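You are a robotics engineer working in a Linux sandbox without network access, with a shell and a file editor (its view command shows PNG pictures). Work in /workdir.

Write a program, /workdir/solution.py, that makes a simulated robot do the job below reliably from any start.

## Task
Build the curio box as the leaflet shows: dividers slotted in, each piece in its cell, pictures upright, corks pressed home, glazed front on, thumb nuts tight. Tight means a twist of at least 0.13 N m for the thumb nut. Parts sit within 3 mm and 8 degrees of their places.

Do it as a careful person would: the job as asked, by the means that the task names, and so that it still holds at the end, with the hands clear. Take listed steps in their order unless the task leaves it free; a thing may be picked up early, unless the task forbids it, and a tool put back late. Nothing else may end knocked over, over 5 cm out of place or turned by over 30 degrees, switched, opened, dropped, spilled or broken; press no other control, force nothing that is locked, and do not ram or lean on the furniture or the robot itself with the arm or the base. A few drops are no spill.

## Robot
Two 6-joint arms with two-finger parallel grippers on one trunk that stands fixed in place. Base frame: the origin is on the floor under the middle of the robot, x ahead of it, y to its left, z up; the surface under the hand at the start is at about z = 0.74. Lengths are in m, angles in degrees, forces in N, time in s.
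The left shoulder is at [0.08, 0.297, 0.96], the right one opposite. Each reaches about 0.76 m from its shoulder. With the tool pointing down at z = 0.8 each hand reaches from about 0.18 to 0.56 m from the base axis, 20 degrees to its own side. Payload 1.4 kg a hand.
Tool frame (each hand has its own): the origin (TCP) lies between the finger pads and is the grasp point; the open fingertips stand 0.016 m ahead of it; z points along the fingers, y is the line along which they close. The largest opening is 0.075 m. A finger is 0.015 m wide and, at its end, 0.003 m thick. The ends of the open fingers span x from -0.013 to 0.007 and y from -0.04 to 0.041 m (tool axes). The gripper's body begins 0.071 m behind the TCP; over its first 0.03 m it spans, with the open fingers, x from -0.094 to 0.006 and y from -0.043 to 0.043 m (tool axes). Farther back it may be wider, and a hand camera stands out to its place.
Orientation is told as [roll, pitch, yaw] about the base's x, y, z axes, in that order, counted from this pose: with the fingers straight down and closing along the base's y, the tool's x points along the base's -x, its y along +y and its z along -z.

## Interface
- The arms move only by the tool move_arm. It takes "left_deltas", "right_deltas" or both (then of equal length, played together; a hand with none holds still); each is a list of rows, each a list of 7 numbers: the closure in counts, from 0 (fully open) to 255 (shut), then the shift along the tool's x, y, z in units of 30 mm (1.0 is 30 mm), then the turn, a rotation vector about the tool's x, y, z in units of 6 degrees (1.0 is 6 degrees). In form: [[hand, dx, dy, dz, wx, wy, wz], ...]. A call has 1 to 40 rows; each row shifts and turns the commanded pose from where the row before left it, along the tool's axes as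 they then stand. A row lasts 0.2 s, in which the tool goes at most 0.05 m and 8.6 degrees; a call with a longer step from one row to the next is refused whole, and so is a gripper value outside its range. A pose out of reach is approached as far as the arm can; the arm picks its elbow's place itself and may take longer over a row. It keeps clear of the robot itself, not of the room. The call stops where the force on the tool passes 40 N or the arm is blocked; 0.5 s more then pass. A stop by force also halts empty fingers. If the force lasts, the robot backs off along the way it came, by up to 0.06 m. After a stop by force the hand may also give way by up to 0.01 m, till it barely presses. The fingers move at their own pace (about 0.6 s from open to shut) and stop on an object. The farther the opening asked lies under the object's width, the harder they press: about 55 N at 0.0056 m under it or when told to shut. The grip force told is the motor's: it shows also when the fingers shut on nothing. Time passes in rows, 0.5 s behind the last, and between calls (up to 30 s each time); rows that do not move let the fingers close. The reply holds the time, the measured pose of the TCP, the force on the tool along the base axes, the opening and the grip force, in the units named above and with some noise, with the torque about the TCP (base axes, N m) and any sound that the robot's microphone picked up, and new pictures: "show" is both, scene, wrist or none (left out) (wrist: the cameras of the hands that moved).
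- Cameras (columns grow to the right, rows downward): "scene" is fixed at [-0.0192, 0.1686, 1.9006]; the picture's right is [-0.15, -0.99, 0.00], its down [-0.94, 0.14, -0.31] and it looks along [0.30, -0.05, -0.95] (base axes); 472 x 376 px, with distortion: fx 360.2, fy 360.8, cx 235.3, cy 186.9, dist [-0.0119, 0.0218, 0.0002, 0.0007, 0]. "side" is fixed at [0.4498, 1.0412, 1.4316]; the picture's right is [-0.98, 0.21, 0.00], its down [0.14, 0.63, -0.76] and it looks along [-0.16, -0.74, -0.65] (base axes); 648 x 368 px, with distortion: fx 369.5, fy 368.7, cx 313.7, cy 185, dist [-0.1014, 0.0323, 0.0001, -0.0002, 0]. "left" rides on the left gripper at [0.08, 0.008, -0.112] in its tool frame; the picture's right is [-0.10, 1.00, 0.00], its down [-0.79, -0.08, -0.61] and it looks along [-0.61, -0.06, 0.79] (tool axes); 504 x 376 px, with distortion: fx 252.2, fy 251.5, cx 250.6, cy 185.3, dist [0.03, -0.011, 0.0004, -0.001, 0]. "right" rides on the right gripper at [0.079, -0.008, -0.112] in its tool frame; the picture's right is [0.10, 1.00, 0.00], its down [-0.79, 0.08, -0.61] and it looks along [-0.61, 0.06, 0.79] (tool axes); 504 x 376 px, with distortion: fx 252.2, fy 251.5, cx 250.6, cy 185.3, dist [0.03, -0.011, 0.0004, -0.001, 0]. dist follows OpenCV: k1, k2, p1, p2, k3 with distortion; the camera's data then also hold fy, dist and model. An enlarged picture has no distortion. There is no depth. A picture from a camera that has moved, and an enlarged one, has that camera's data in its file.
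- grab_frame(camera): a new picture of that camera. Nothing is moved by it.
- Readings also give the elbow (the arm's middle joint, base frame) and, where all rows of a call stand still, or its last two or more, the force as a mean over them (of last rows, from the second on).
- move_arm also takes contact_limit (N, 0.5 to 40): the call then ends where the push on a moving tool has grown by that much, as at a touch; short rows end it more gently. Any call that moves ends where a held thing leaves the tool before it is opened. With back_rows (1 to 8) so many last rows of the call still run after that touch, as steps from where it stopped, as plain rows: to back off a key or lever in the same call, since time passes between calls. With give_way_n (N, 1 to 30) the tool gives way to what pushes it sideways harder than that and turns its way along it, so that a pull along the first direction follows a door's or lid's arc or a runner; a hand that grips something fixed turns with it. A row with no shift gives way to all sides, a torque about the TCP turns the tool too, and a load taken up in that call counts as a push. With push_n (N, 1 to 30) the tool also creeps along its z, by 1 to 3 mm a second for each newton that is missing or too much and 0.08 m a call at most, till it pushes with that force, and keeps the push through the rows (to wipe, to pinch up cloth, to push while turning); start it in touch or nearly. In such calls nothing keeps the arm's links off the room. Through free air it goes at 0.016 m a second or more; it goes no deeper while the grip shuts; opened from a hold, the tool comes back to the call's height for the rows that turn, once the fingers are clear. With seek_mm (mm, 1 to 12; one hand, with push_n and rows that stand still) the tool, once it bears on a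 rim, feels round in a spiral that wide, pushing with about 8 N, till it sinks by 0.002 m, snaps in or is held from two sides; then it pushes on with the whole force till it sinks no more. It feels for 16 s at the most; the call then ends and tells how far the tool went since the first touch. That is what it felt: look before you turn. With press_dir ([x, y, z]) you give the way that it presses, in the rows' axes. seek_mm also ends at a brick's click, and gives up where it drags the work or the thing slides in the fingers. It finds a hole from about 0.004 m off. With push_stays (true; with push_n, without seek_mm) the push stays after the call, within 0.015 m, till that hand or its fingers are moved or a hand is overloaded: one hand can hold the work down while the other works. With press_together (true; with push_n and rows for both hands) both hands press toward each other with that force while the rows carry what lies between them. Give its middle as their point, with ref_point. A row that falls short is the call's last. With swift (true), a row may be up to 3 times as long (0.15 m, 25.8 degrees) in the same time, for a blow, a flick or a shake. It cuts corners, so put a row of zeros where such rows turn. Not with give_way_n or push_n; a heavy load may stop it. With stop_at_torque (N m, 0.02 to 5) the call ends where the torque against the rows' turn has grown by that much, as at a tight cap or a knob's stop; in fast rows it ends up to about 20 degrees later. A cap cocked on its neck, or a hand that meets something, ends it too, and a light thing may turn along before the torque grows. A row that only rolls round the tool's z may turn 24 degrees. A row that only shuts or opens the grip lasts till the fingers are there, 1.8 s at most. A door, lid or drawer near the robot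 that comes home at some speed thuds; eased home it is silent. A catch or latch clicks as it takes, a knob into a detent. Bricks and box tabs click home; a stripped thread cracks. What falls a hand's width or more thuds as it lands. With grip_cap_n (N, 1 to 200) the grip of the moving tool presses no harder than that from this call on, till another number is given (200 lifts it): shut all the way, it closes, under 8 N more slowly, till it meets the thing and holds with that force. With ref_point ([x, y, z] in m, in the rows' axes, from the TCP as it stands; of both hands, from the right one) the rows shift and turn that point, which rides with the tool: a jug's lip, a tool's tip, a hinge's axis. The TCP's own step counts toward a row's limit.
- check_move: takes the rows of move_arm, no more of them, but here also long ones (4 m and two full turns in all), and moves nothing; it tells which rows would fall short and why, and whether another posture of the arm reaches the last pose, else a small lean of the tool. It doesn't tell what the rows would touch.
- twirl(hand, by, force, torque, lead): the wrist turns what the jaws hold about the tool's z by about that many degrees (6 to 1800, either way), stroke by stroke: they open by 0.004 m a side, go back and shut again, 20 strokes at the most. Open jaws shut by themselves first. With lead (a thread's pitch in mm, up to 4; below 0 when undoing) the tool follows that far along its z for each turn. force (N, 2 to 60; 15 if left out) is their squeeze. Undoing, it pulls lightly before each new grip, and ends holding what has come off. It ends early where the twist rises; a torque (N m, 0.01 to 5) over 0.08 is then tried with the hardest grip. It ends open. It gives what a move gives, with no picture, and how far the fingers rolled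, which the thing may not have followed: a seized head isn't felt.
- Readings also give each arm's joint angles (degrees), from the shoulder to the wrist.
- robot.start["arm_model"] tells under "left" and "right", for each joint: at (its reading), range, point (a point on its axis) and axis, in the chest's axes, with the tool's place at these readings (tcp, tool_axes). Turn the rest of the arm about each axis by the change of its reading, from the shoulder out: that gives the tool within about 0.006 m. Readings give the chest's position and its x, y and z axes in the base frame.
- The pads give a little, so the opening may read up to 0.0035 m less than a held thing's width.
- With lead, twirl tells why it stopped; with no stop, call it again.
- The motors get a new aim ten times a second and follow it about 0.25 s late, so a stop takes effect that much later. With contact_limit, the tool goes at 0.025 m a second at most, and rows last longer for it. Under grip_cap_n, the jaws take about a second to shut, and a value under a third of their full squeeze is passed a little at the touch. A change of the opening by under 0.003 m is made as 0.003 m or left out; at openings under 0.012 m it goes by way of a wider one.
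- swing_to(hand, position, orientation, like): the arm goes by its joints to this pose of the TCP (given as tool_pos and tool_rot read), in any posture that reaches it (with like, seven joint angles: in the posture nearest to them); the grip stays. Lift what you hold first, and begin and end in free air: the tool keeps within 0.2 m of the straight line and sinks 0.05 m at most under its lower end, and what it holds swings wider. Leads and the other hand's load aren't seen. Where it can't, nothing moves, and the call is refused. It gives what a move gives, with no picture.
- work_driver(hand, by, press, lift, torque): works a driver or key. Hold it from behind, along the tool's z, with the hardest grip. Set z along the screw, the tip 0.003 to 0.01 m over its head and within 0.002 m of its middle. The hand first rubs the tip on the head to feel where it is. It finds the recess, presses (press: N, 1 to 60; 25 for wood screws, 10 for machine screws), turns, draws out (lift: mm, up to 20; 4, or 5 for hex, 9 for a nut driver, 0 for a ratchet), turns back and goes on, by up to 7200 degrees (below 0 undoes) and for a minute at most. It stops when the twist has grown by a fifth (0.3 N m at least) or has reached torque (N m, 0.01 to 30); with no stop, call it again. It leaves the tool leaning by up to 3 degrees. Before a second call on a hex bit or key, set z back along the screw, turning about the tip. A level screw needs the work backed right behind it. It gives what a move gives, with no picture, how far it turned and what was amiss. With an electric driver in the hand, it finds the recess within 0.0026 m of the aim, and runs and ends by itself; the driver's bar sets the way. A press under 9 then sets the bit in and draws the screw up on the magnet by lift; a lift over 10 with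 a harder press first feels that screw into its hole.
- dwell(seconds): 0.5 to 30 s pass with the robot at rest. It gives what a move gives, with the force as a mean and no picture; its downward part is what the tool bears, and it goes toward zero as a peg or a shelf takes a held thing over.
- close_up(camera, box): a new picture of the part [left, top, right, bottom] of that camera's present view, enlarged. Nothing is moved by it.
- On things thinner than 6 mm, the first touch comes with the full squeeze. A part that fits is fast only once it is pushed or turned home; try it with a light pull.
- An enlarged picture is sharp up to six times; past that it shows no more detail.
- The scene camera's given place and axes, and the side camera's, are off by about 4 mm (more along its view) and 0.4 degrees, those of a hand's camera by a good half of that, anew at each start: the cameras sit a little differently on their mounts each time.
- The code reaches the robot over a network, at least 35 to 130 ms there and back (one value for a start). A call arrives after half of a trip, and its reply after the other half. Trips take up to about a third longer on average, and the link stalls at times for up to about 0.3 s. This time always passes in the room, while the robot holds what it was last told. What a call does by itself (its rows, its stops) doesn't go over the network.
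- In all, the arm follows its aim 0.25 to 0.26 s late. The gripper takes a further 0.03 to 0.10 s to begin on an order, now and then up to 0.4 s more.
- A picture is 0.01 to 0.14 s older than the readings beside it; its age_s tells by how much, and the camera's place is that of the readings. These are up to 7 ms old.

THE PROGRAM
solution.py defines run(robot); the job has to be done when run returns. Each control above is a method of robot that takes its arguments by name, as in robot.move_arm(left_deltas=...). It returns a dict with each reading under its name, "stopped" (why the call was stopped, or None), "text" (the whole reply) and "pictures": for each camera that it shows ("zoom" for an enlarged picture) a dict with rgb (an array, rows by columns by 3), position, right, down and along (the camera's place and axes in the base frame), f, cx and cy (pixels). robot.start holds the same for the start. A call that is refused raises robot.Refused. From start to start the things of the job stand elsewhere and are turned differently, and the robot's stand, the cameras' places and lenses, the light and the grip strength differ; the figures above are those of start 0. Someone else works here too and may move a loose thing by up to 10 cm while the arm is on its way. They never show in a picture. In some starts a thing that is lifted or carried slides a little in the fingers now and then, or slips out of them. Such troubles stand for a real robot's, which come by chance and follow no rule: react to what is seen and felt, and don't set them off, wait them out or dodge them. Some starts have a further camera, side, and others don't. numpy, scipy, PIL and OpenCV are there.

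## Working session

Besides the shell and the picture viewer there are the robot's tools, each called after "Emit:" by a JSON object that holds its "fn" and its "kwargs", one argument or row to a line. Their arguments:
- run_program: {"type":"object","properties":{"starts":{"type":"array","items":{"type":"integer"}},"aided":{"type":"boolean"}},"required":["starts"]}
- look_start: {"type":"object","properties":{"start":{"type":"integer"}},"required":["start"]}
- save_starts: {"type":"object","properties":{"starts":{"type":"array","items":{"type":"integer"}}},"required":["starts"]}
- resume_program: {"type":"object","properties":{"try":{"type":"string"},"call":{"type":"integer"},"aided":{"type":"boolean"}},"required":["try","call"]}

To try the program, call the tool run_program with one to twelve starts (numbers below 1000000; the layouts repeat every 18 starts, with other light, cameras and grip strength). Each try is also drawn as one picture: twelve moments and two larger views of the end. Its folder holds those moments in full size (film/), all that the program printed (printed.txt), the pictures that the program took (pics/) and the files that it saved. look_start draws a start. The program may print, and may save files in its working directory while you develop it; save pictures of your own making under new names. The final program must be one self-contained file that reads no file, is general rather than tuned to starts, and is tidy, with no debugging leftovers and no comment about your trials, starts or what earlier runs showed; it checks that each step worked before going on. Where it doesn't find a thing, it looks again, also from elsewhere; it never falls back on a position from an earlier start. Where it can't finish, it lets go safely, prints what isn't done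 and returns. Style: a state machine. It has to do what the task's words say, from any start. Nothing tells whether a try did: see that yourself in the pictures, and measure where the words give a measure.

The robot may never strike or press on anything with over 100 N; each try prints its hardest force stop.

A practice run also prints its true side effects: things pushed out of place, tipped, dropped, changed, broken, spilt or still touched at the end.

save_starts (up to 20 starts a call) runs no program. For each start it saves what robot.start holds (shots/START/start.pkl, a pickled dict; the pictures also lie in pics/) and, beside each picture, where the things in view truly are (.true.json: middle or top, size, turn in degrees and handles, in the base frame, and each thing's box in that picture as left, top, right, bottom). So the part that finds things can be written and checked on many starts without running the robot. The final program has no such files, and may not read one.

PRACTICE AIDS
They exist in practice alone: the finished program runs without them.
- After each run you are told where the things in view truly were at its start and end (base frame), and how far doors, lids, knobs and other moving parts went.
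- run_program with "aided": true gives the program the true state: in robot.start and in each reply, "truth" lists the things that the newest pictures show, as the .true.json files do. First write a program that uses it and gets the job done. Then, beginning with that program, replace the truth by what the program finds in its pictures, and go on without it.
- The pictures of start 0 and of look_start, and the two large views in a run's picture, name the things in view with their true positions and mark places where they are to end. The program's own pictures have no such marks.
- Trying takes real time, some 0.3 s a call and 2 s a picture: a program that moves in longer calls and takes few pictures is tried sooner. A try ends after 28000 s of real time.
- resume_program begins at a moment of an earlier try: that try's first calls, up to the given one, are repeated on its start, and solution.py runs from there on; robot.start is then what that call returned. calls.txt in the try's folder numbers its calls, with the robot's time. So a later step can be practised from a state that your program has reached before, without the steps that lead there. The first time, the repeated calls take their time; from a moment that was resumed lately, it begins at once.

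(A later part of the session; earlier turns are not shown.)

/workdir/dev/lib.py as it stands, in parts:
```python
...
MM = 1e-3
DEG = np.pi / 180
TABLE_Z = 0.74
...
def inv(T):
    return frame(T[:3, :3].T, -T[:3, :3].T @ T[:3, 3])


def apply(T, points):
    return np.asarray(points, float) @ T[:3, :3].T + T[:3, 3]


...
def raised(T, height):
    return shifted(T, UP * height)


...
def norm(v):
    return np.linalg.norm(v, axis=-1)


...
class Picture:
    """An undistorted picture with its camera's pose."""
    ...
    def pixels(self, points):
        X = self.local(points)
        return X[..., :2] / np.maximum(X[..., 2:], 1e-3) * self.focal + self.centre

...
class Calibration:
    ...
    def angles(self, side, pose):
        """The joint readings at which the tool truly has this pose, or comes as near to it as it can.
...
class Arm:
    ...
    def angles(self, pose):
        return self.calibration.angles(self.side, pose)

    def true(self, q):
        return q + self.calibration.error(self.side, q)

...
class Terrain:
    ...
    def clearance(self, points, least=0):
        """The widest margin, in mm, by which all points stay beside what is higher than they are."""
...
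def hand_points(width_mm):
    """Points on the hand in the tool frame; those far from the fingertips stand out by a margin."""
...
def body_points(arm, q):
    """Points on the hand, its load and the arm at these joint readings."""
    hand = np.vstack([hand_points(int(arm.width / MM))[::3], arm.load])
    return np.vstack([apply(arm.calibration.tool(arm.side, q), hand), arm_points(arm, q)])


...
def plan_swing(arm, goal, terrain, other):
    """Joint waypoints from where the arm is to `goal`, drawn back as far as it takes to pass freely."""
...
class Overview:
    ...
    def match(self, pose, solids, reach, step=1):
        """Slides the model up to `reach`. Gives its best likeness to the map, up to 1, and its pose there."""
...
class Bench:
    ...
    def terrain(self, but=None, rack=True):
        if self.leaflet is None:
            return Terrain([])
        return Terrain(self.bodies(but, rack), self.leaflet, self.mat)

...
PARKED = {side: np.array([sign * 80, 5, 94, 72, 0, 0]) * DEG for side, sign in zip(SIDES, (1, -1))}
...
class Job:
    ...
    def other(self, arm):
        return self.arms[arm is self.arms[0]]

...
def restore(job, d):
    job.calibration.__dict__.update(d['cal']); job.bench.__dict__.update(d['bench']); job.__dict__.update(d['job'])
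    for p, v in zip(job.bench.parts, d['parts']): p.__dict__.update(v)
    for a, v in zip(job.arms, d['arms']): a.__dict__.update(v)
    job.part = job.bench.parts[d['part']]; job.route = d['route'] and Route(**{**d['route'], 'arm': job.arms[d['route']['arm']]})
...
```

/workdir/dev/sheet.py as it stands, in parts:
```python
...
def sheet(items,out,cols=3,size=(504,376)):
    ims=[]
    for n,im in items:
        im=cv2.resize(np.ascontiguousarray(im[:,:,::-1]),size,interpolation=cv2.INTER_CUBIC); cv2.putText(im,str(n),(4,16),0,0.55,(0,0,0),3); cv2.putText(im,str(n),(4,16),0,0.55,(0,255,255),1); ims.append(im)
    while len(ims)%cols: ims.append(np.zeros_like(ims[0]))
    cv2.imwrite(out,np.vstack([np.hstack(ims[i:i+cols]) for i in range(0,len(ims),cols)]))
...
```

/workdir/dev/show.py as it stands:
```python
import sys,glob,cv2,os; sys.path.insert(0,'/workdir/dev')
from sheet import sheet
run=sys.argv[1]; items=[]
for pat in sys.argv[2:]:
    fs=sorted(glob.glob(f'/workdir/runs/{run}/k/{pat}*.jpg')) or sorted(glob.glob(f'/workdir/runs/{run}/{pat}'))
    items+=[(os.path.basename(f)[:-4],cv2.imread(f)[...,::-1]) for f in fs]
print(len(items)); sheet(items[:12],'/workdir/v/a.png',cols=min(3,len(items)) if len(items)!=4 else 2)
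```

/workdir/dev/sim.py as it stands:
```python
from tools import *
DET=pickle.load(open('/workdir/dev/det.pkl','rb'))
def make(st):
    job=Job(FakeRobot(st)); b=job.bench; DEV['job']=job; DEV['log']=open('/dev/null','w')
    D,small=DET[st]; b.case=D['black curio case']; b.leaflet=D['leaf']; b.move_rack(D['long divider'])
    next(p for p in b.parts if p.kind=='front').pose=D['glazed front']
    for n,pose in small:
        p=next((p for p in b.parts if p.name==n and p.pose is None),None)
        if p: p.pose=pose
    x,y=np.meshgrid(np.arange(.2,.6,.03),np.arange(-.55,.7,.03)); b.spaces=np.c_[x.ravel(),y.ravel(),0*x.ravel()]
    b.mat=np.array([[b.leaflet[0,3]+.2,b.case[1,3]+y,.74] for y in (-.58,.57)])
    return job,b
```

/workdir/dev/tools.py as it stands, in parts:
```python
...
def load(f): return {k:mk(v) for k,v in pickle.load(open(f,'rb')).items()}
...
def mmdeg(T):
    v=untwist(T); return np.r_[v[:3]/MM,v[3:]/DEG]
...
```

```bash
cd /workdir/dev; ls ../runs/043_start30/pics | grep -v json | sort -n | tail -19 | tr '\n' ' '; ls ../runs/043_start35/pics | grep -v json | sort -n | tail -70 | tr '\n' ' '; cat sheet.py
```

```text
1045_zoom.png 1046_scene.png 1047_scene.png 1048_zoom.png 1049_zoom.png 1050_zoom.png 1051_zoom.png 1052_zoom.png 1053_zoom.png 1054_zoom.png 1055_zoom.png 1056_zoom.png 1057_zoom.png 1058_zoom.png 1059_zoom.png 1060_zoom.png 1061_zoom.png 1062_zoom.png 1063_scene.png 1045_scene.png 1048_right.png 1049_zoom.png 1050_zoom.png 1051_right.png 1058_right.png 1060_right.png 1061_right.png 1063_right.png 1064_right.png 1066_right.png 1067_right.png 1069_right.png 1070_scene.png 1073_right.png 1074_zoom.png 1076_scene.png 1077_zoom.png 1078_zoom.png 1079_zoom.png 1080_zoom.png 1081_zoom.png 1082_zoom.png 1083_zoom.png 1084_zoom.png 1085_zoom.png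 1086_zoom.png 1087_zoom.png 1088_zoom.png 1089_zoom.png 1090_zoom.png 1091_zoom.png 1092_zoom.png 1093_scene.png 1094_scene.png 1095_zoom.png 1096_zoom.png 1097_zoom.png 1098_zoom.png 1099_zoom.png 1100_zoom.png 1101_zoom.png 1102_zoom.png 1103_zoom.png 1104_zoom.png 1105_zoom.png 1106_zoom.png 1107_zoom.png 1108_zoom.png 1109_zoom.png 1110_zoom.png 1111_scene.png 1112_scene.png 1113_zoom.png 1114_zoom.png 1115_zoom.png 1116_zoom.png 1117_zoom.png 1118_zoom.png 1119_zoom.png 1120_zoom.png 1121_zoom.png 1122_zoom.png 1123_zoom.png 1124_zoom.png 1125_zoom.png 1126_zoom.png 1127_zoom.png 1128_zoom.png 1129_scene.png import pickle,cv2,numpy as np,sys
def sheet(items,out,cols=3,size=(504,376)):
    ims=[]
    for n,im in items:
        im=cv2.resize(np.ascontiguousarray(im[:,:,::-1]),size,interpolation=cv2.INTER_CUBIC); cv2.putText(im,str(n),(4,16),0,0.55,(0,0,0),3); cv2.putText(im,str(n),(4,16),0,0.55,(0,255,255),1); ims.append(im)
    while len(ims)%cols: ims.append(np.zeros_like(ims[0]))
    cv2.imwrite(out,np.vstack([np.hstack(ims[i:i+cols]) for i in range(0,len(ims),cols)]))
if __name__=='__main__':
    P=pickle.load(open(sys.argv[1],'rb')); ks=list(P)
    for i in range(0,len(ks),12): sheet([(k,P[k]['rgb']) for k in ks[i:i+12]],f'/workdir/v/s{i//12}.png')
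    print(len(ks))
```

```bash
cd /workdir/dev; cat > t74.py <<'EOF'
from tools import *
def pic(f):
    j=json.load(open(f[:-4]+'.json')); return j,cv2.imread(f)[...,::-1]
items=[]
for run,ns in (('043_start30',range(1047,1063)),('043_start35',range(1112,1129))):
    for pt in ([.748,.024,.752],[.417,-.386,.752]) if '30' in run else ([.78,.079,.752],[.684,-.224,.752]):
        best=None
        for n in ns:
            f=f'/workdir/runs/{run}/pics/{n}_zoom.png'
            if not glob.glob(f): continue
            j,im=pic(f); j['rgb']=im; p=Picture(j); u=p.pixels(np.array(pt)); d=np.abs(u/p.size-.5).max()
            if best is None or d<best[0]: best=(d,im,u)
        im=np.ascontiguousarray(best[1]).copy(); cv2.circle(im,tuple(int(v) for v in best[2]),45,(255,0,0),1); items.append((run+str(pt),im))
items.append(('1073',cv2.imread('/workdir/runs/043_start35/pics/1073_right.png')[...,::-1]))
items.append(('1074',cv2.imread('/workdir/runs/043_start35/pics/1074_zoom.png')[...,::-1]))
sheet(items,'/workdir/v/a.png')
EOF
python3 t74.py
```

```text
(no output)
```

View /workdir/v/a.png

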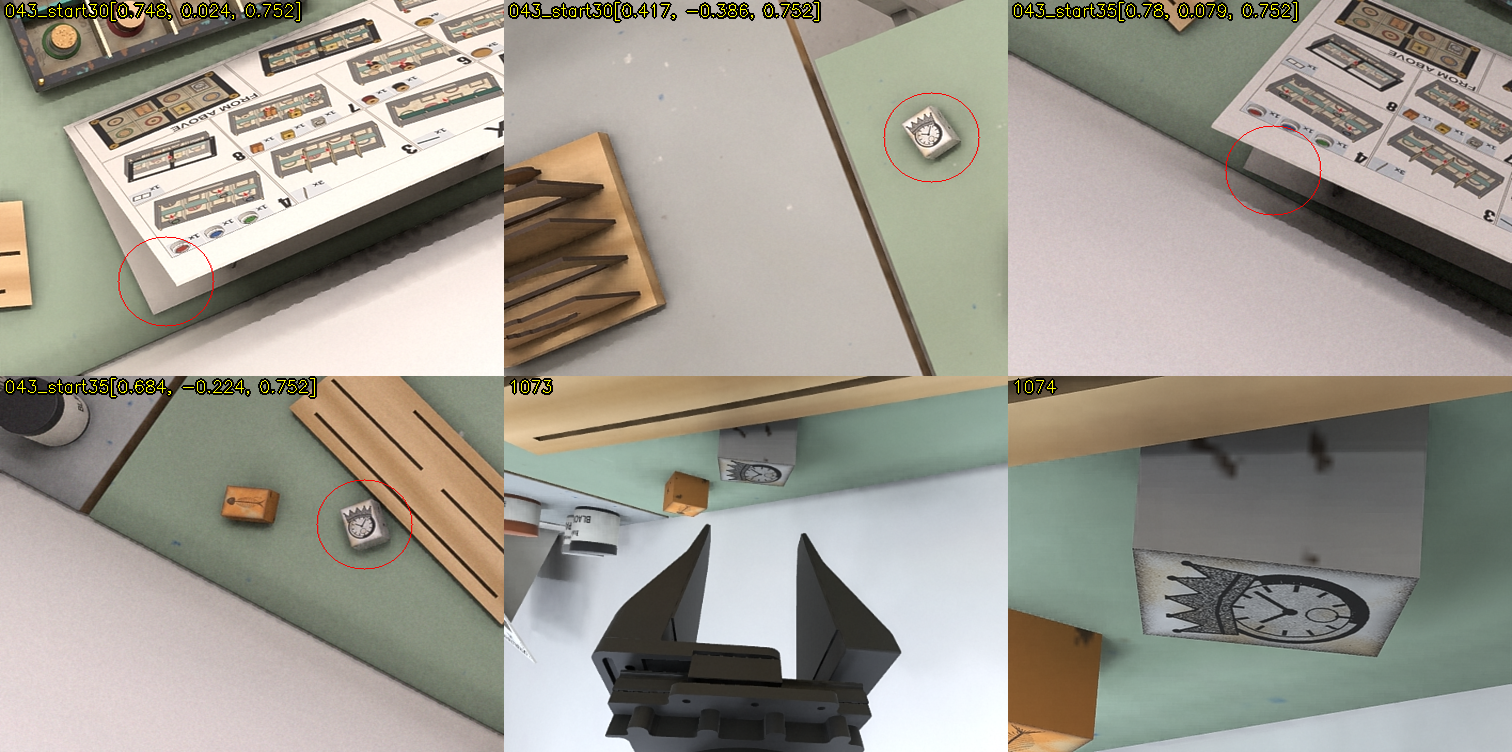

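```bash
cd /workdir; grep -n "route\|== insert cork\|held\|TROUBLE" runs/043_start35/log.txt | sed -n '/route.*/p;/cork/p;/held/p' | awk -F: '$1>440 && $1<530' | cut -c1-170; cd dev; cat > t75.py <<'EOF'
from sim import *
job,b=make(17); d=pickle.load(open('/workdir/runs/043_start35/ck/0732_insert.pkl','rb')); restore(job,d)
r=job.route; arm=r.arm; T=b.terrain()
for dz in (6,3,0,-2):
    tool=raised(r.end,dz*MM)@inv(job.held); pts=apply(tool,hand_points(int(arm.width/MM)))
    i,j=np.round((pts[:,:2]-T.ORIGIN)/MM).astype(int).T; h=(pts[:,2]-TABLE_Z)/MM
    print(dz,T.clearance(pts),[ (m,np.round((h-M[i,j]).min(),1), (hand_points(int(arm.width/MM))[(h-M[i,j]).argmin()]/MM).round(0)) for m,M in zip(T.MARGINS,T.maps)])
print(arm.side,mmdeg(inv(b.case)@tool), arm.angles(tool)/DEG)
job,b=make(4); d=pickle.load(open('/workdir/runs/043_start22/ck/0345_recover.pkl','rb')); restore(job,d)
arm=job.route.arm; T=b.terrain(); print(arm.q/DEG,len(arm.load))
print(plan_swing(arm,PARKED['right'],T,job.other(arm)), T.clearance(body_points(arm,PARKED['right'])), T.clearance(body_points(arm,arm.q)))
P=body_points(arm,PARKED['right']); print(P.min(0)/MM,P.max(0)/MM, b.mat[:,1].min())
EOF
python3 t75.py; ls ../runs/043_start35/pics | grep -v json | sort -n | awk -F_ '$1>775 && $1<800' | tr '\n' ' '
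```

```text
450:  route [337.4 -236.0] (4.88 insert right 40.00 -1.83 0.00 [445.8 158.3])
451:  route [503.4 -392.6] (3.89 insert right 40.00 -6.12 0.00 [445.8 158.3])
459:  held 0.78 55 [-0.7 0.2 -1.6 | 0.1 -0.1 -0.1] ideal [-0.5 0.2 -2.0 | 0.1 0.1 -0.1]
460:  held 0.65 55 [-0.2 -0.8 -0.4 | -0.1 -0.1 0.1] ideal [-0.8 -0.6 -2.4 | 0.0 0.1 -0.0]
461:== insert cork call 732 t 756 cpu 79 mem 257
473:TROUBLE cork it doesn't go in
476:== insert cork call 757 t 791 cpu 82 mem 257
489:TROUBLE cork it doesn't go in
492:== insert cork call 784 t 832 cpu 86 mem 257
514:  route [337.4 -236.0] (3.75 insert right 30.00 -1.42 0.00 [508.8 30.6])
522:  held 0.69 51 [0.5 0.4 -1.4 | 0.1 -0.1 -0.1] ideal [0.3 0.4 -2.4 | 0.1 0.2 -0.1]
523:  held 0.75 51 [-0.1 0.1 0.3 | 0.1 -0.1 -0.0] ideal [0.3 0.5 -2.1 | 0.2 0.1 -0.1]
524:== insert cork call 838 t 906 cpu 90 mem 257
6 12 [(1, np.float64(8.0), array([  6., -11.,  16.])), (2, np.float64(8.0), array([  6., -11.,  16.])), (4, np.float64(8.0), array([  6., -11.,  16.])), (7, np.float64(8.0), array([  6., -11.,  16.])), (12, np.float64(5.1), array([ 7., 15.,  2.]))]
3 12 [(1, np.float64(5.0), array([  6., -11.,  16.])), (2, np.float64(5.0), array([  6., -11.,  16.])), (4, np.float64(5.0), array([  6., -11.,  16.])), (7, np.float64(5.0), array([  6., -11.,  16.])), (12, np.float64(2.1), array([ 7., 15.,  2.]))]
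0 7 [(1, np.float64(2.0), array([  6., -11.,  16.])), (2, np.float64(2.0), array([  6., -11.,  16.])), (4, np.float64(2.0), array([  6., -11.,  16.])), (7, np.float64(2.0), array([  6., -11.,  16.])), (12, np.float64(-0.9), array([ 7., 15.,  2.]))]
-2 0 [(1, np.float64(-0.0), array([  6., -11.,  16.])), (2, np.float64(-0.0), array([  6., -11.,  16.])), (4, np.float64(-0.0), array([  6., -11.,  16.])), (7, np.float64(-0.0), array([  6., -11.,  16.])), (12, np.float64(-2.9), array([ 7., 15.,  2.]))]
right [ -27.   -35.6   45.  -154.7   41.5   56.4] [ 47.6  56.3  72.4   9.8 -10.7  -7.4]
[56.7 54.8 57.5 27.7 41.9 42.7] 66
None 12 12
[  36.7 -660.6  897.7] [ 190.8 -311.6 1206.7] -0.39727712523735625
776_zoom.png 778_right.png 779_right.png 780_zoom.png 783_right.png 785_right.png 787_right.png 789_right.png 791_right.png 793_right.png 796_right.png 798_right.png 
```

```bash
cd /workdir/dev; ls ../runs/043_start35/pics | grep -v json | sort -n | awk -F_ '$1>755 && $1<830' | tr '\n' ' '; grep -n "^7[456][0-9] " ../runs/043_start35/moves.txt | cut -c1-170; python3 show.py 043_start35 'pics/78[59]_right.png' 'pics/79[38]_right.png'
```

```text
756_left.png 759_left.png 761_scene.png 765_right.png 766_zoom.png 772_right.png 773_zoom.png 775_right.png 776_zoom.png 778_right.png 779_right.png 780_zoom.png 783_right.png 785_right.png 787_right.png 789_right.png 791_right.png 793_right.png 796_right.png 798_right.png 801_scene.png 802_zoom.png 804_right.png 805_right.png 806_zoom.png 809_right.png 811_right.png 813_right.png 815_right.png 817_right.png 819_right.png 821_right.png 823_right.png 825_right.png 828_scene.png 829_zoom.png 329:740 r 7 c255  p [438.9 158.1 61.0] lag [-2.9 -1.2 -5.5] q [48.0 55.4 0.0 72.0 11.0 79.6 -6.9] F [0.9 -0.2 0.8] w 21.6 38.7
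330:742 r 7 c255  p [438.8 156.6 60.1] lag [-2.4 -0.4 -4.8] q [48.0 55.5 0.0 71.9 11.5 80.0 -6.8] F [-2.0 -1.4 1.1] w 21.6 38.4
331:744 r 7 c255  p [439.2 157.2 60.6] lag [-2.4 -0.4 -4.8] q [48.0 55.4 0.0 72.1 11.0 79.8 -6.7] F [-0.2 -0.6 1.1] w 21.6 38.4
332:746 r 3 c255  p [440.2 159.9 58.5] lag [-3.5 -3.1 -10.7] q [48.0 55.8 0.0 72.3 9.7 79.8 -6.7] F [-0.8 -1.4 2.8] w 21.6 38.5
333:748 r 13 c255  p [442.0 163.5 60.0] lag [-5.3 -6.7 -12.2] q [48.2 56.0 0.0 72.0 8.8 79.8 -6.6] F [1.0 0.3 1.3] w 21.6 39.0
334:750 r 13 c255  p [442.2 162.6 59.9] lag [-5.5 -5.8 -12.1] q [48.1 56.1 0.0 71.7 9.4 79.8 -6.7] F [-0.1 -0.4 1.6] w 21.6 38.9
335:752 r 13 c255  p [442.1 163.6 59.2] lag [-5.4 -6.8 -11.4] q [48.1 56.1 0.0 71.9 8.9 79.6 -6.7] F [1.8 1.5 1.1] w 21.6 39.0
336:754 r 2 c255  p [441.0 162.3 101.1] lag [1.2 1.0 8.2] q [48.1 52.5 0.0 68.1 17.2 79.5 -6.9] F [-0.5 -0.7 -1.7] w 21.6 39.2
337:755 r 29 c255  p [110.2 -582.0 261.5] lag [-0.1 -2.1 -1.8] q [-80.0 4.3 0.0 94.3 72.1 89.9 -0.2] F [0.5 0.8 0.1] w 21.6 38.9
338:758 r 29 c255  p [439.9 156.5 120.0] lag [1.1 -0.8 -0.7] q [48.0 50.3 0.0 67.4 20.8 80.3 -6.6] F [-1.8 -0.7 0.5] w 21.6 39.0
339:762 r 2 c255  p [440.8 157.0 72.8] lag [0.0 -1.0 -2.8] q [47.9 54.3 0.0 71.3 12.7 80.0 -6.7] F [0.3 1.8 0.8] w 21.6 39.0
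340:763 r 7 c255  p [443.5 155.6 63.3] lag [-2.7 0.4 -2.3] q [47.6 55.3 0.0 71.9 11.0 79.6 -7.0] F [4.8 4.5 -0.6] w 21.6 38.3
341:765 r 7 c255  p [437.8 158.3 63.1] lag [-1.4 -0.1 -3.6] q [48.1 55.3 0.0 71.6 11.9 79.6 -6.9] F [2.4 2.6 -0.3] w 21.6 38.5
342:767 r 7 c255  p [439.3 158.3 62.5] lag [-2.0 -0.6 -4.5] q [48.0 55.2 0.0 72.3 10.6 79.7 -6.6] F [0.3 0.7 0.3] w 21.6 39.1
343:769 r 7 c255  p [439.0 159.4 61.4] lag [-1.8 -2.1 -4.5] q [48.1 55.6 0.0 71.5 11.3 79.8 -6.6] F [-0.5 -0.1 0.3] w 21.6 38.4
4
```

View /workdir/v/a.png

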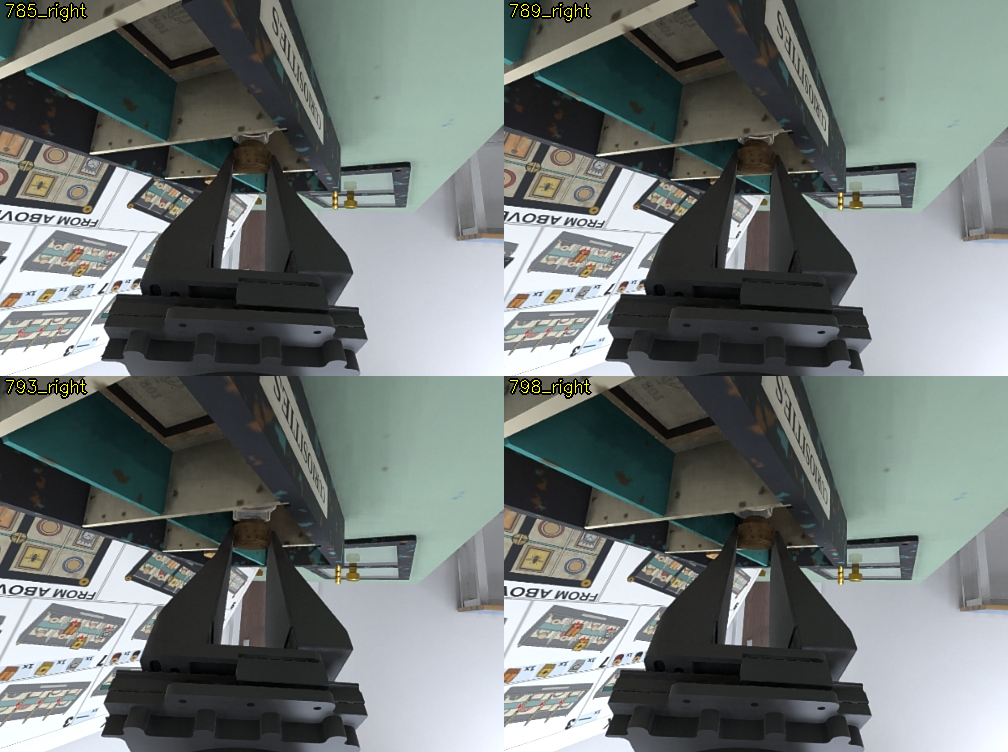

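```bash
cd /workdir; awk '($1>=1196 && $1<=1208) || ($1>=1440 && $1<=1456)' runs/043_start20/moves.txt | cut -c1-170; grep -A3 "insert thumb nut call 1\(199\|443\)" runs/043_start20/log.txt | cut -c1-200; grep -n "route" runs/043_start20/log.txt | tail -9 | cut -c1-150; cd dev; cat > t75.py <<'EOF'
from sim import *
job,b=make(2); d=pickle.load(open('/workdir/runs/043_start20/ck/1443_insert.pkl','rb')); restore(job,d)
r=job.route; arm=r.arm; T=b.terrain()
for dz in (6,0):
    tool=raised(r.end,dz*MM)@inv(job.held); q=arm.angles(tool); pts=body_points(arm,q)
    i,j=np.round((pts[:,:2]-T.ORIGIN)/MM).astype(int).T; h=(pts[:,2]-TABLE_Z)/MM
    print(dz,T.clearance(pts),[ (m,np.round((h-M[i,j]).min(),1), (apply(inv(tool),pts)[(h-M[i,j]).argmin()]/MM).round(0)) for m,M in zip(T.MARGINS,T.maps)])
print(arm.side,tool[:3,3]/MM,mmdeg(inv(b.case)@tool), q/DEG, arm.true(q)/DEG, 'leaflet',mmdeg(b.leaflet),'case',mmdeg(b.case))
EOF
python3 t75.py
```

```text
1197 l 6 c255  p [503.6 447.1 63.0] lag [2.6 3.8 16.0] q [-18.2 43.3 0.0 85.8 31.8 93.5 12.2] F [-4.7 -0.7 0.2] w 18.9 34.2
1200 l 23 c255  p [488.6 -1.9 131.7] lag [-4.2 2.1 7.9] q [36.5 65.7 0.0 27.0 86.1 108.4 104.2] F [-1.4 1.1 -1.0] w 18.9 34.2
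1204 l 7 c255  p [471.8 10.0 79.6] lag [-4.7 2.7 9.0] q [36.6 64.0 0.0 42.1 77.8 108.6 104.3] F [6.5 -5.1 1.3] w 18.9 33.9
1205 l 7 c255  p [470.9 9.6 78.5] lag [-3.8 3.0 1.1] q [36.8 63.9 0.0 42.7 77.4 108.8 104.4] F [5.0 -5.7 5.4] w 18.9 34.3
1207 l 7 c255  p [467.3 11.2 74.5] lag [-3.8 3.1 5.3] q [36.7 61.8 0.0 47.6 74.0 108.3 103.4] F [1.6 -3.1 3.0] w 18.9 33.5
1441 l 5 c255  p [447.1 530.3 54.8] lag [4.7 4.4 24.7] q [-31.1 40.7 0.0 92.5 27.4 89.1 0.0] F [0.5 -1.1 -2.5] w 18.5 36.0
1444 l 16 c255  p [333.8 6.3 116.3] lag [-0.5 4.0 23.3] q [48.6 34.5 0.0 86.7 63.5 107.9 105.0] F [-1.4 0.5 -1.0] w 18.5 35.9
1448 l 2 c255  p [334.8 2.9 77.9] lag [-1.6 6.9 11.1] q [48.7 37.6 0.0 91.0 55.4 107.9 105.2] F [0.2 -1.4 5.7] w 18.5 36.5
1449 l 7 c255  p [335.9 2.9 77.7] lag [-2.7 6.8 2.2] q [49.0 37.6 0.0 91.1 55.1 108.7 105.2] F [-0.8 -1.7 7.6] w 18.5 36.0
1451 l 7 c255  p [334.1 6.6 77.6] lag [-2.4 10.9 2.7] q [48.6 36.6 0.0 92.8 54.0 108.3 104.6] F [-2.6 2.1 8.1] w 18.5 36.1
1453 l 7 c255  p [334.9 7.4 77.7] lag [-3.4 13.6 3.1] q [48.3 36.5 0.0 92.8 54.0 107.8 104.6] F [0.2 -2.1 8.4] w 18.5 36.2
1455 l 7 c255  p [335.1 11.8 77.5] lag [-3.5 11.6 3.5] q [48.2 36.4 0.0 93.1 54.4 108.7 104.1] F [-0.1 -2.1 8.5] w 18.5 36.4
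== insert thumb nut call 1199 t 1322 cpu 109 mem 253
    TEXT 1200 head pan, tilt: [11.3, 63.4]
  over [2.6 -0.8 -1.8 | 0.5 0.4 0.4] (0.61 545)
  in hand 0.78 [0.9 -0.1 0.6 | 0.0 -0.1 -0.0]
--
== insert thumb nut call 1443 t 1646 cpu 120 mem 253
    TEXT 1444 head pan, tilt: [11.3, 63.4]
  over [-1.4 -0.1 1.1 | -0.1 0.2 0.2] (0.62 330)
  in hand 0.71 [0.1 -0.0 -0.1 | -0.2 -0.3 0.1]
1114:  route [472.5 367.5] (0.95 insert left 20.00 -3.63 0.00 [334.3 279.0])
1115:  route [510.0 453.0] (0.95 insert left 20.00 -3.26 0.00 [334.3 279.0])
1116:  route [541.5 568.5] (1.42 insert left 30.00 -4.76 0.00 [334.3 279.0])
1117:  route [456.0 537.0] (0.98 insert left 20.00 -3.26 0.00 [334.3 279.0])
1330:  route [510.0 453.0] (1.28 insert left 20.00 -3.26 0.00 [469.7 18.7])
1331:  route [541.5 568.5] (2.01 insert left 20.00 -3.26 0.00 [469.7 18.7])
1332:  route [456.0 537.0] (1.31 insert left 20.00 -3.26 0.00 [469.7 18.7])
1581:  route [541.5 568.5] (1.42 insert left 30.00 -4.76 0.00 [337.0 16.1])
1582:  route [456.0 537.0] (0.98 insert left 20.00 -3.26 0.00 [337.0 16.1])
6 12 [(1, np.float64(11.3), array([ 0.,  5., 22.])), (2, np.float64(11.3), array([ 0.,  5., 22.])), (4, np.float64(4.3), array([ 0.,  5., 22.])), (7, np.float64(4.3), array([ 0.,  5., 22.])), (12, np.float64(4.3), array([ 0.,  5., 22.]))]
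0 2 [(1, np.float64(5.3), array([ 0.,  5., 22.])), (2, np.float64(5.3), array([ 0.,  5., 22.])), (4, np.float64(-1.7), array([ 0.,  5., 22.])), (7, np.float64(-1.7), array([ 0.,  5., 22.])), (12, np.float64(-1.7), array([ 0.,  5., 22.]))]
left [334.6  12.5 813.9] [ 134.5  -69.4   73.9 -163.2   52.3   28.5] [ -48.5   37.    92.8   54.4  -18.4 -104.6] [ -48.3   37.    92.7   54.6  -19.  -103.3] leaflet [491.4 202.4 740.    0.    0.   -4.6] case [404.2 147.  740.   -0.   -0.  -90.1]
```

```bash
cd /workdir; cat > dev/t76.py <<'EOF'
import sys,re,glob,numpy as np
for d in sorted(glob.glob(f'/workdir/runs/{sys.argv[1]}*')):
    out=[]
    for side in 'lr':
        V=[]
        for l in open(d+'/moves.txt'):
            m=re.match(r'(\d+) (\w) (\d+) c(\d+).*? p \[(.*?)\] lag \[(.*?)\] q \[(.*?)\] F \[(.*?)\]',l)
            if m and m.group(2)==side and int(m.group(3))>=14 and float(m.group(5).split()[0])>200: V.append([int(m.group(1)),*map(float,m.group(6).split())])
        V=np.array(V); z=V[:,3]; n=len(z)//3
        out.append(f'{side} n{len(z):3d} z pct {np.percentile(z,[0,10,50,90,100]).round(0)} thirds {[round(float(np.median(z[k*n:(k+1)*n])),0) for k in range(3)]} xy max {np.hypot(V[:,1],V[:,2]).max():.0f}')
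    print(d[-2:],' | '.join(out))
EOF
python3 dev/t76.py 043; awk '$2=="l" && $1>1150 && $1<1500' runs/043_start20/moves.txt | cut -c1-130 | awk 'NR%4==0' | head -50
```

```text
18 l n 62 z pct [-4. -3. -2. -0.  3.] thirds [-1.0, -2.0, -3.0] xy max 4 | r n 47 z pct [-5. -5. -3. -1.  5.] thirds [-2.0, -4.0, -4.0] xy max 4
19 l n 81 z pct [-15.  -4.  -3.  -0.   9.] thirds [-2.0, -3.0, -4.0] xy max 40 | r n 51 z pct [-15.  -7.  -4.   0.   4.] thirds [-1.0, -4.0, -6.0] xy max 7
20 l n 81 z pct [-2. -0.  2. 18. 23.] thirds [0.0, 5.0, 16.0] xy max 16 | r n 29 z pct [-4. -2. -2.  1.  4.] thirds [-1.0, -2.0, -2.0] xy max 5
21 l n129 z pct [-5. -3. -1.  1.  5.] thirds [-2.0, -1.0, -1.0] xy max 12 | r n 28 z pct [-9. -4. -2.  2.  4.] thirds [-1.0, -2.0, -2.0] xy max 6
22 l n  9 z pct [-2. -2. -1.  3.  5.] thirds [-1.0, -1.0, -1.0] xy max 2 | r n  9 z pct [-4. -4. -1.  4.  4.] thirds [-2.0, 3.0, -1.0] xy max 7
23 l n 25 z pct [-2. -2. -1.  0.  4.] thirds [-1.0, -1.0, -1.0] xy max 4 | r n 42 z pct [-10.  -9.  -3.  -1.   1.] thirds [-4.0, -9.0, -2.0] xy max 6
25 l n 91 z pct [-3. -2.  1.  5.  9.] thirds [-1.0, 1.0, 4.0] xy max 7 | r n 51 z pct [-10.  -9.  -4.   0.   3.] thirds [-2.0, -7.0, -2.0] xy max 6
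26 l n135 z pct [-10.  -5.  -1.   1.   8.] thirds [-1.0, -4.0, -1.0] xy max 7 | r n 21 z pct [-6. -5. -2.  0.  2.] thirds [-2.0, -2.0, -4.0] xy max 6
27 l n142 z pct [-12.  -7.  -2.   1.   5.] thirds [-2.0, -2.0, -4.0] xy max 8 | r n 26 z pct [-4. -2. -1.  4.  5.] thirds [0.0, -1.0, -1.0] xy max 5
30 l n 15 z pct [-4. -3. -1.  1.  2.] thirds [-0.0, -2.0, -2.0] xy max 3 | r n 23 z pct [-7. -5. -3.  1.  2.] thirds [-3.0, -1.0, -3.0] xy max 5
34 l n 42 z pct [-5. -4. -3. -1.  4.] thirds [-2.0, -2.0, -3.0] xy max 6 | r n 45 z pct [ -9.  -5.  -2.   1. 131.] thirds [-2.0, -2.0, -2.0] xy max 513
35 l n 15 z pct [-4. -3. -1.  2.  9.] thirds [-2.0, -1.0, -1.0] xy max 19 | r n 26 z pct [-4. -3. -2.  3.  8.] thirds [-1.0, -2.0, -2.0] xy max 3
1154 l 1 c255  p [332.7 276.2 66.2] lag [-0.8 0.2 0.4] q [6.7 7.7 0.0 139.5 15.6 100.3 30.2] F [-2.8 -0.2 11.6] w 18.5 56.8
1158 l 1 c255  p [332.3 278.0 66.0] lag [-0.8 -0.1 0.7] q [4.8 6.8 0.0 140.9 12.4 91.7 5.6] F [-1.7 1.1 13.9] w 18.5 57.3
1162 l 1 c255  p [332.4 278.9 66.0] lag [-0.9 0.7 0.7] q [3.1 7.2 0.0 140.3 13.7 83.1 -18.3] F [-5.6 0.1 12.3] w 18.5 57.1
1166 l 1 c255  p [333.2 280.3 66.0] lag [-1.2 0.7 0.7] q [1.6 8.8 0.0 138.0 19.0 75.6 -43.3] F [-3.1 1.0 11.2] w 18.5 56.7
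1170 l 1 c255  p [334.6 280.9 65.9] lag [-1.7 1.1 0.9] q [0.7 11.7 0.0 133.8 27.8 70.9 -69.0] F [-3.8 -0.5 8.9] w 18.5 56.8
1174 l 1 c255  p [335.8 281.2 66.0] lag [-1.8 1.2 0.8] q [0.7 15.1 0.0 129.1 37.6 70.0 -94.5] F [-1.6 0.7 8.6] w 18.5 56.7
1180 l 1 c255 200 p [336.5 274.8 67.2] lag [-2.3 2.9 9.2] q [8.0 16.0 0.0 127.5 41.5 108.8 105.7] F [-0.4 0.0 1.7] w 18.5 57.2
1184 l 1 c146  p [336.2 274.2 67.2] lag [-2.2 0.2 -1.0] q [8.4 13.9 0.0 130.3 35.3 109.7 89.3] F [-0.2 -0.1 -0.1] w 31.4 0.2
1191 l 1 c139  p [507.0 450.5 49.8] lag [0.3 1.1 9.2] q [-18.5 44.9 0.0 86.3 28.9 93.4 12.1] F [-5.0 -2.7 1.1] w 34.8 0.1
1197 l 6 c255  p [503.6 447.1 63.0] lag [2.6 3.8 16.0] q [-18.2 43.3 0.0 85.8 31.8 93.5 12.2] F [-4.7 -0.7 0.2] w 18.9 34.2
1207 l 7 c255  p [467.3 11.2 74.5] lag [-3.8 3.1 5.3] q [36.7 61.8 0.0 47.6 74.0 108.3 103.4] F [1.6 -3.1 3.0] w 18.9 33.5
1215 l 13 c255  p [467.7 11.5 74.1] lag [-3.4 3.2 2.9] q [36.5 62.5 0.0 46.4 74.9 108.2 103.4] F [-7.0 4.1 2.0] w 18.5 33.5
1222 l 15 c255  p [465.6 15.4 73.8] lag [1.8 0.3 0.0] q [35.2 48.8 0.0 73.2 39.1 93.3 11.6] F [-0.7 0.8 5.3] w 18.5 56.8
1228 l 2 c146  p [466.7 12.7 68.2] lag [-5.0 0.4 14.0] q [36.7 63.9 0.0 45.1 76.0 108.7 104.2] F [7.6 -5.0 -0.7] w 32.2 0.0
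1232 l 1 c146  p [471.7 14.6 67.5] lag [-0.7 3.9 6.0] q [32.7 58.7 0.0 55.2 62.7 69.6 -79.5] F [-0.8 0.0 0.7] w 32.2 0.2
1238 l 15 c255  p [466.5 14.8 67.6] lag [0.2 0.3 5.3] q [35.2 49.5 0.0 73.4 38.1 93.4 11.7] F [0.6 -1.3 4.7] w 18.5 57.0
1244 l 1 c255 200 p [467.5 9.9 71.4] lag [-4.5 2.8 9.3] q [36.8 63.4 0.0 45.1 75.7 108.4 104.2] F [-0.6 -0.9 0.7] w 18.5 56.9
1248 l 30 c146  p [467.3 9.3 71.2] lag [-4.4 3.9 10.3] q [36.8 63.7 0.0 44.7 75.9 108.1 103.8] F [-0.1 0.3 0.5] w 32.6 0.0
1254 l 1 c146  p [474.6 15.4 67.2] lag [-4.0 2.6 4.8] q [32.6 58.9 0.0 54.8 62.5 69.9 -79.5] F [-2.1 0.7 2.0] w 32.6 0.5
1260 l 13 c255  p [470.9 17.6 69.3] lag [0.2 0.5 2.4] q [32.6 58.6 0.0 54.9 63.5 70.0 -79.1] F [-2.0 0.6 4.8] w 18.5 57.0
1266 l 16 c255  p [466.8 14.2 70.4] lag [0.1 0.3 1.2] q [35.2 49.2 0.0 73.3 38.3 93.5 11.7] F [-1.0 0.1 6.7] w 18.1 57.1
1272 l 1 c255 200 p [468.0 11.0 71.3] lag [-4.2 3.4 12.8] q [36.7 64.0 0.0 44.0 76.5 108.4 103.9] F [-1.8 2.6 0.0] w 18.1 57.4
1276 l 30 c146  p [467.2 10.0 67.8] lag [-3.2 3.6 16.2] q [36.8 64.3 0.0 44.3 76.1 108.3 104.0] F [-2.5 2.6 -0.3] w 32.2 0.1
1282 l 2 c255  p [467.3 9.0 67.9] lag [0.2 1.4 2.3] q [37.0 61.3 0.0 50.1 69.1 109.1 91.3] F [-0.4 -0.5 5.8] w 18.5 56.6
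1286 l 1 c255  p [466.7 10.9 67.0] lag [0.0 0.2 3.2] q [36.9 55.6 0.0 61.2 55.4 107.8 65.7] F [-4.7 4.0 5.4] w 18.5 56.8
1290 l 1 c255  p [466.2 11.7 67.8] lag [0.2 0.7 2.4] q [36.4 51.4 0.0 69.4 44.1 102.6 39.6] F [3.8 -3.6 4.6] w 18.5 56.5
1294 l 1 c255  p [466.5 13.8 67.3] lag [0.2 0.1 3.0] q [35.4 49.5 0.0 73.4 38.2 94.8 15.0] F [-0.2 -0.3 5.8] w 18.5 56.7
1298 l 1 c255  p [467.2 15.4 67.3] lag [0.2 -0.0 3.0] q [34.4 49.2 0.0 74.1 37.3 86.1 -9.4] F [-2.3 1.5 5.4] w 18.5 56.8
1302 l 1 c255  p [468.1 16.2 66.8] lag [0.4 0.4 3.6] q [33.6 50.9 0.0 70.6 42.4 78.1 -33.9] F [-6.5 4.2 4.7] w 18.5 56.6
1306 l 1 c255  p [470.3 16.8 67.4] lag [-0.6 0.4 3.0] q [33.0 54.6 0.0 63.2 52.7 72.3 -59.6] F [2.5 -1.4 3.1] w 18.5 56.7
1310 l 1 c146  p [470.1 16.4 67.9] lag [0.5 0.9 2.5] q [32.8 58.4 0.0 55.6 62.8 70.0 -79.4] F [0.7 0.0 0.0] w 32.6 0.1
1316 l 2 c255  p [467.3 8.4 70.0] lag [0.4 2.1 -0.4] q [37.0 61.7 0.0 48.7 70.4 108.9 91.7] F [0.8 -0.2 6.2] w 18.1 56.6
1320 l 1 c255  p [466.4 10.0 69.9] lag [0.5 1.3 -0.3] q [36.9 55.4 0.0 60.9 55.7 107.6 65.6] F [-1.4 0.7 7.4] w 18.1 58.0
1324 l 1 c255  p [466.5 12.0 69.5] lag [0.1 0.5 0.1] q [36.3 51.5 0.0 68.7 45.0 102.5 39.7] F [-1.7 2.1 7.2] w 18.5 57.1
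1328 l 1 c255  p [466.3 14.3 69.5] lag [0.6 -0.2 0.2] q [35.4 49.3 0.0 73.3 38.5 94.6 14.8] F [-2.0 0.8 7.4] w 18.1 56.8
1332 l 1 c255  p [466.0 14.2 69.7] lag [1.6 1.4 0.1] q [34.6 49.1 0.0 73.6 38.0 86.1 -9.0] F [-2.7 1.7 7.3] w 18.1 57.2
1336 l 1 c255  p [468.0 16.0 69.4] lag [0.7 0.7 0.4] q [33.6 51.0 0.0 70.0 43.2 77.8 -33.9] F [-8.6 6.0 5.6] w 18.1 57.4
1340 l 1 c255  p [469.9 16.3 69.8] lag [0.0 1.1 -0.0] q [32.9 54.4 0.0 63.0 53.1 72.1 -59.4] F [1.7 -0.4 5.6] w 18.1 57.4
1344 l 1 c146  p [470.8 16.4 70.2] lag [0.0 1.1 -0.4] q [32.8 58.2 0.0 55.6 62.8 70.1 -78.7] F [0.0 0.5 -0.2] w 32.2 0.2
1350 l 2 c255  p [467.4 8.9 67.1] lag [0.3 1.7 2.3] q [37.0 61.3 0.0 50.3 68.9 109.0 91.5] F [-6.8 5.1 4.5] w 18.5 57.0
1354 l 1 c255  p [467.6 10.6 67.3] lag [-0.7 0.7 2.0] q [36.8 55.5 0.0 61.3 55.1 107.7 65.6] F [-1.6 1.4 6.4] w 18.5 57.2
1358 l 1 c255  p [467.4 12.6 67.5] lag [-0.8 -0.0 1.9] q [36.2 51.4 0.0 69.6 43.7 102.5 39.3] F [0.6 -0.3 5.3] w 18.5 57.2
1362 l 1 c255  p [467.2 13.7 67.3] lag [-0.3 0.4 2.2] q [35.4 49.4 0.0 73.7 37.6 94.8 14.8] F [0.7 -0.6 7.1] w 18.5 56.8
1366 l 1 c255  p [468.3 15.3 67.5] lag [-0.7 0.3 2.0] q [34.4 49.1 0.0 74.2 36.9 86.0 -9.3] F [1.8 0.2 7.6] w 18.5 56.7
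1370 l 1 c255  p [468.6 15.6 66.9] lag [0.1 1.2 2.6] q [33.6 50.9 0.0 70.8 42.1 78.0 -33.8] F [-5.0 4.5 4.7] w 18.5 57.7
1374 l 1 c255  p [469.8 16.4 66.9] lag [0.1 1.1 2.6] q [33.0 54.1 0.0 64.3 51.5 72.2 -59.1] F [-4.4 3.2 4.6] w 18.5 57.5
1378 l 1 c146  p [470.7 16.0 67.9] lag [0.1 1.5 1.7] q [32.8 58.6 0.0 55.3 62.9 70.0 -79.1] F [-1.1 -0.4 0.3] w 32.6 0.0
1384 l 2 c255  p [468.5 9.3 68.4] lag [-0.7 1.2 0.7] q [36.9 61.5 0.0 49.6 69.5 109.1 92.1] F [4.6 -3.8 5.9] w 18.1 57.2
1388 l 1 c255  p [467.9 10.2 67.8] lag [-0.9 1.0 1.3] q [36.8 55.4 0.0 61.5 54.7 107.6 65.2] F [-2.9 2.0 5.8] w 18.1 57.5
1392 l 1 c255  p [467.4 10.6 68.2] lag [-0.7 1.9 0.9] q [36.5 51.4 0.0 69.3 43.8 102.8 39.8] F [3.0 -2.0 6.1] w 18.1 57.3
```

```bash
cd /workdir; cat > dev/t77.py <<'EOF'
import sys,re,glob,numpy as np
for s in sys.argv[2:]:
    d=f'/workdir/runs/{sys.argv[1]}_start{s}'; print('##',s); last={}
    for l in open(d+'/moves.txt'):
        m=re.match(r'(\d+) (\w) (\d+) c(\d+).*? p \[(.*?)\] lag \[(.*?)\] q \[(.*?)\] F \[(.*?)\]',l)
        if m and int(m.group(3))>=10 and float(m.group(5).split()[2])>90:
            lag=np.array(m.group(6).split(),float)
            if np.linalg.norm(lag)>11: print(l[:125].strip())
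EOF
python3 dev/t77.py 043 20 19 34 35 21 27 | head -70; grep -h "TEXT" runs/043_start{19,20,34}/log.txt | grep -v "head pan\|heard" | sed 's/TEXT [0-9]* //' | cut -c1-120 | sort | uniq -c | sort -rn | head
```

```text
## 20
1444 l 16 c255  p [333.8 6.3 116.3] lag [-0.5 4.0 23.3] q [48.6 34.5 0.0 86.7 63.5 107.9 105.0] F [-1.4 0.5 -1.0] w 18.5 35.9
1474 l 20 c255  p [107.8 580.0 239.2] lag [2.3 4.1 20.5] q [-80.1 3.7 0.0 100.1 67.0 90.5 0.3] F [0.5 1.4 0.5] w 18.5 36.0
1477 l 20 c255  p [333.5 5.2 121.6] lag [-0.7 5.3 18.0] q [48.7 33.8 0.0 86.6 63.8 108.0 104.8] F [-0.2 0.3 0.7] w 18.5 35.3
1507 l 20 c255  p [107.4 580.5 240.0] lag [2.7 3.6 19.7] q [-80.4 3.9 0.0 99.7 67.4 90.1 0.2] F [0.4 2.1 1.3] w 18.5 35.9
1510 l 20 c255  p [333.2 4.4 123.5] lag [-0.1 6.2 17.7] q [48.5 33.7 0.0 86.3 64.1 107.3 104.7] F [-0.2 1.1 -0.7] w 18.5 35.5
1540 l 20 c255  p [105.7 580.1 239.8] lag [4.4 4.0 19.9] q [-80.6 4.0 0.0 99.7 67.5 90.2 -0.2] F [1.4 3.6 1.0] w 18.5 35.7
1543 l 20 c255  p [331.9 6.8 122.8] lag [1.3 3.7 18.4] q [48.6 33.2 0.0 87.2 63.7 107.6 104.6] F [-0.7 0.9 -0.3] w 18.5 36.4
1573 l 20 c255  p [107.2 580.4 239.5] lag [2.9 3.7 20.2] q [-80.3 3.8 0.0 99.8 67.3 90.4 0.3] F [0.6 1.8 0.4] w 18.5 36.1
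1576 l 20 c255  p [332.1 7.1 122.7] lag [0.4 4.0 18.5] q [48.4 33.2 0.0 87.3 63.5 107.3 104.2] F [-1.8 1.4 -0.1] w 18.5 36.3
1606 l 20 c255  p [106.2 580.6 238.7] lag [3.9 3.5 21.0] q [-80.4 3.8 0.0 100.0 67.1 90.3 -0.1] F [0.0 1.4 -0.3] w 18.5 34.9
1609 l 20 c255  p [331.5 8.9 122.0] lag [1.1 2.2 19.2] q [48.4 32.9 0.0 88.0 63.2 107.6 104.5] F [-1.0 1.6 -0.8] w 18.5 35.2
1639 l 20 c255  p [106.8 580.4 239.3] lag [3.3 3.7 20.4] q [-80.2 3.8 0.0 100.0 67.1 90.5 0.3] F [0.9 1.4 0.6] w 18.5 35.5
1642 l 19 c255  p [328.6 6.4 124.5] lag [1.1 4.7 18.0] q [49.7 33.2 0.0 86.9 64.7 109.4 105.5] F [-0.7 1.5 -0.2] w 18.5 35.7
1686 l 20 c202  p [105.0 580.4 237.8] lag [5.1 3.7 21.9] q [-80.7 3.7 0.0 100.3 66.8 90.2 -0.5] F [0.7 1.9 1.3] w 15.5 0.2
1704 l 20 c146  p [329.5 6.1 102.5] lag [1.4 5.9 17.9] q [49.1 34.7 0.0 89.7 60.1 108.1 105.1] F [-0.8 0.7 0.1] w 31.8 0.0
1713 l 20 c255  p [106.0 581.3 238.2] lag [4.1 2.8 21.5] q [-80.6 3.9 0.0 100.1 66.9 90.2 -0.2] F [0.2 0.5 0.3] w 0.0 44.5
1731 l 20 c146  p [330.1 6.5 100.8] lag [0.8 5.5 19.6] q [49.1 35.0 0.0 89.7 60.0 108.3 105.3] F [-1.5 2.4 -1.1] w 31.8 0.0
1739 l 20 c255  p [105.6 580.9 238.6] lag [4.5 3.2 21.1] q [-80.5 3.8 0.0 100.0 67.0 90.4 0.0] F [0.1 -2.1 -0.4] w 0.0 43.8
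1757 l 20 c146  p [329.8 6.8 101.2] lag [1.1 5.2 19.2] q [49.0 34.8 0.0 89.9 59.9 108.0 105.0] F [-0.2 0.3 0.2] w 31.8 0.0
1766 l 20 c255  p [105.8 578.7 238.1] lag [4.3 5.4 21.6] q [-80.6 3.5 0.0 100.5 67.1 90.1 -0.2] F [-0.3 1.7 0.0] w 0.0 43.5
1784 l 20 c146  p [329.4 7.4 101.0] lag [1.5 4.6 19.4] q [48.9 34.8 0.0 90.0 59.8 107.9 104.8] F [-1.7 1.3 0.2] w 31.8 0.0
1793 l 21 c255  p [106.2 579.4 239.1] lag [3.9 4.7 20.6] q [-80.6 3.8 0.0 100.0 67.4 90.0 -0.2] F [1.1 1.5 0.7] w 0.0 43.7
## 19
25 l 40 c0  p [405.5 -56.2 114.6] lag [-30.0 -26.6 -15.1] q [53.1 47.7 0.0 67.7 53.7 125.3 70.4] F [3.1 -5.1 -0.6] w 74.9 0.1
845 l 40 c255  p [501.3 27.5 113.1] lag [5.0 -5.3 8.9] q [22.4 53.6 0.0 59.7 53.7 47.6 -63.2] F [3.0 -0.5 -2.1] w 19.4 58.6
## 34
1716 r 23 c255  p [553.8 -327.1 129.0] lag [-443.7 -257.0 130.7] q [-9.3 48.9 0.0 61.4 57.3 60.5 -48.4] F [-1.8 0.5 -1.1] w 0
## 35
## 21
2604 l 18 c146  p [96.8 579.2 264.1] lag [13.3 4.9 -4.4] q [-81.9 3.6 0.0 94.5 72.9 90.6 -1.1] F [0.1 2.0 1.1] w 32.2 0.0
## 27
      1     stopped in row 6 (right hand): the held thing left the tool; the commanded pose is now the measured one
```

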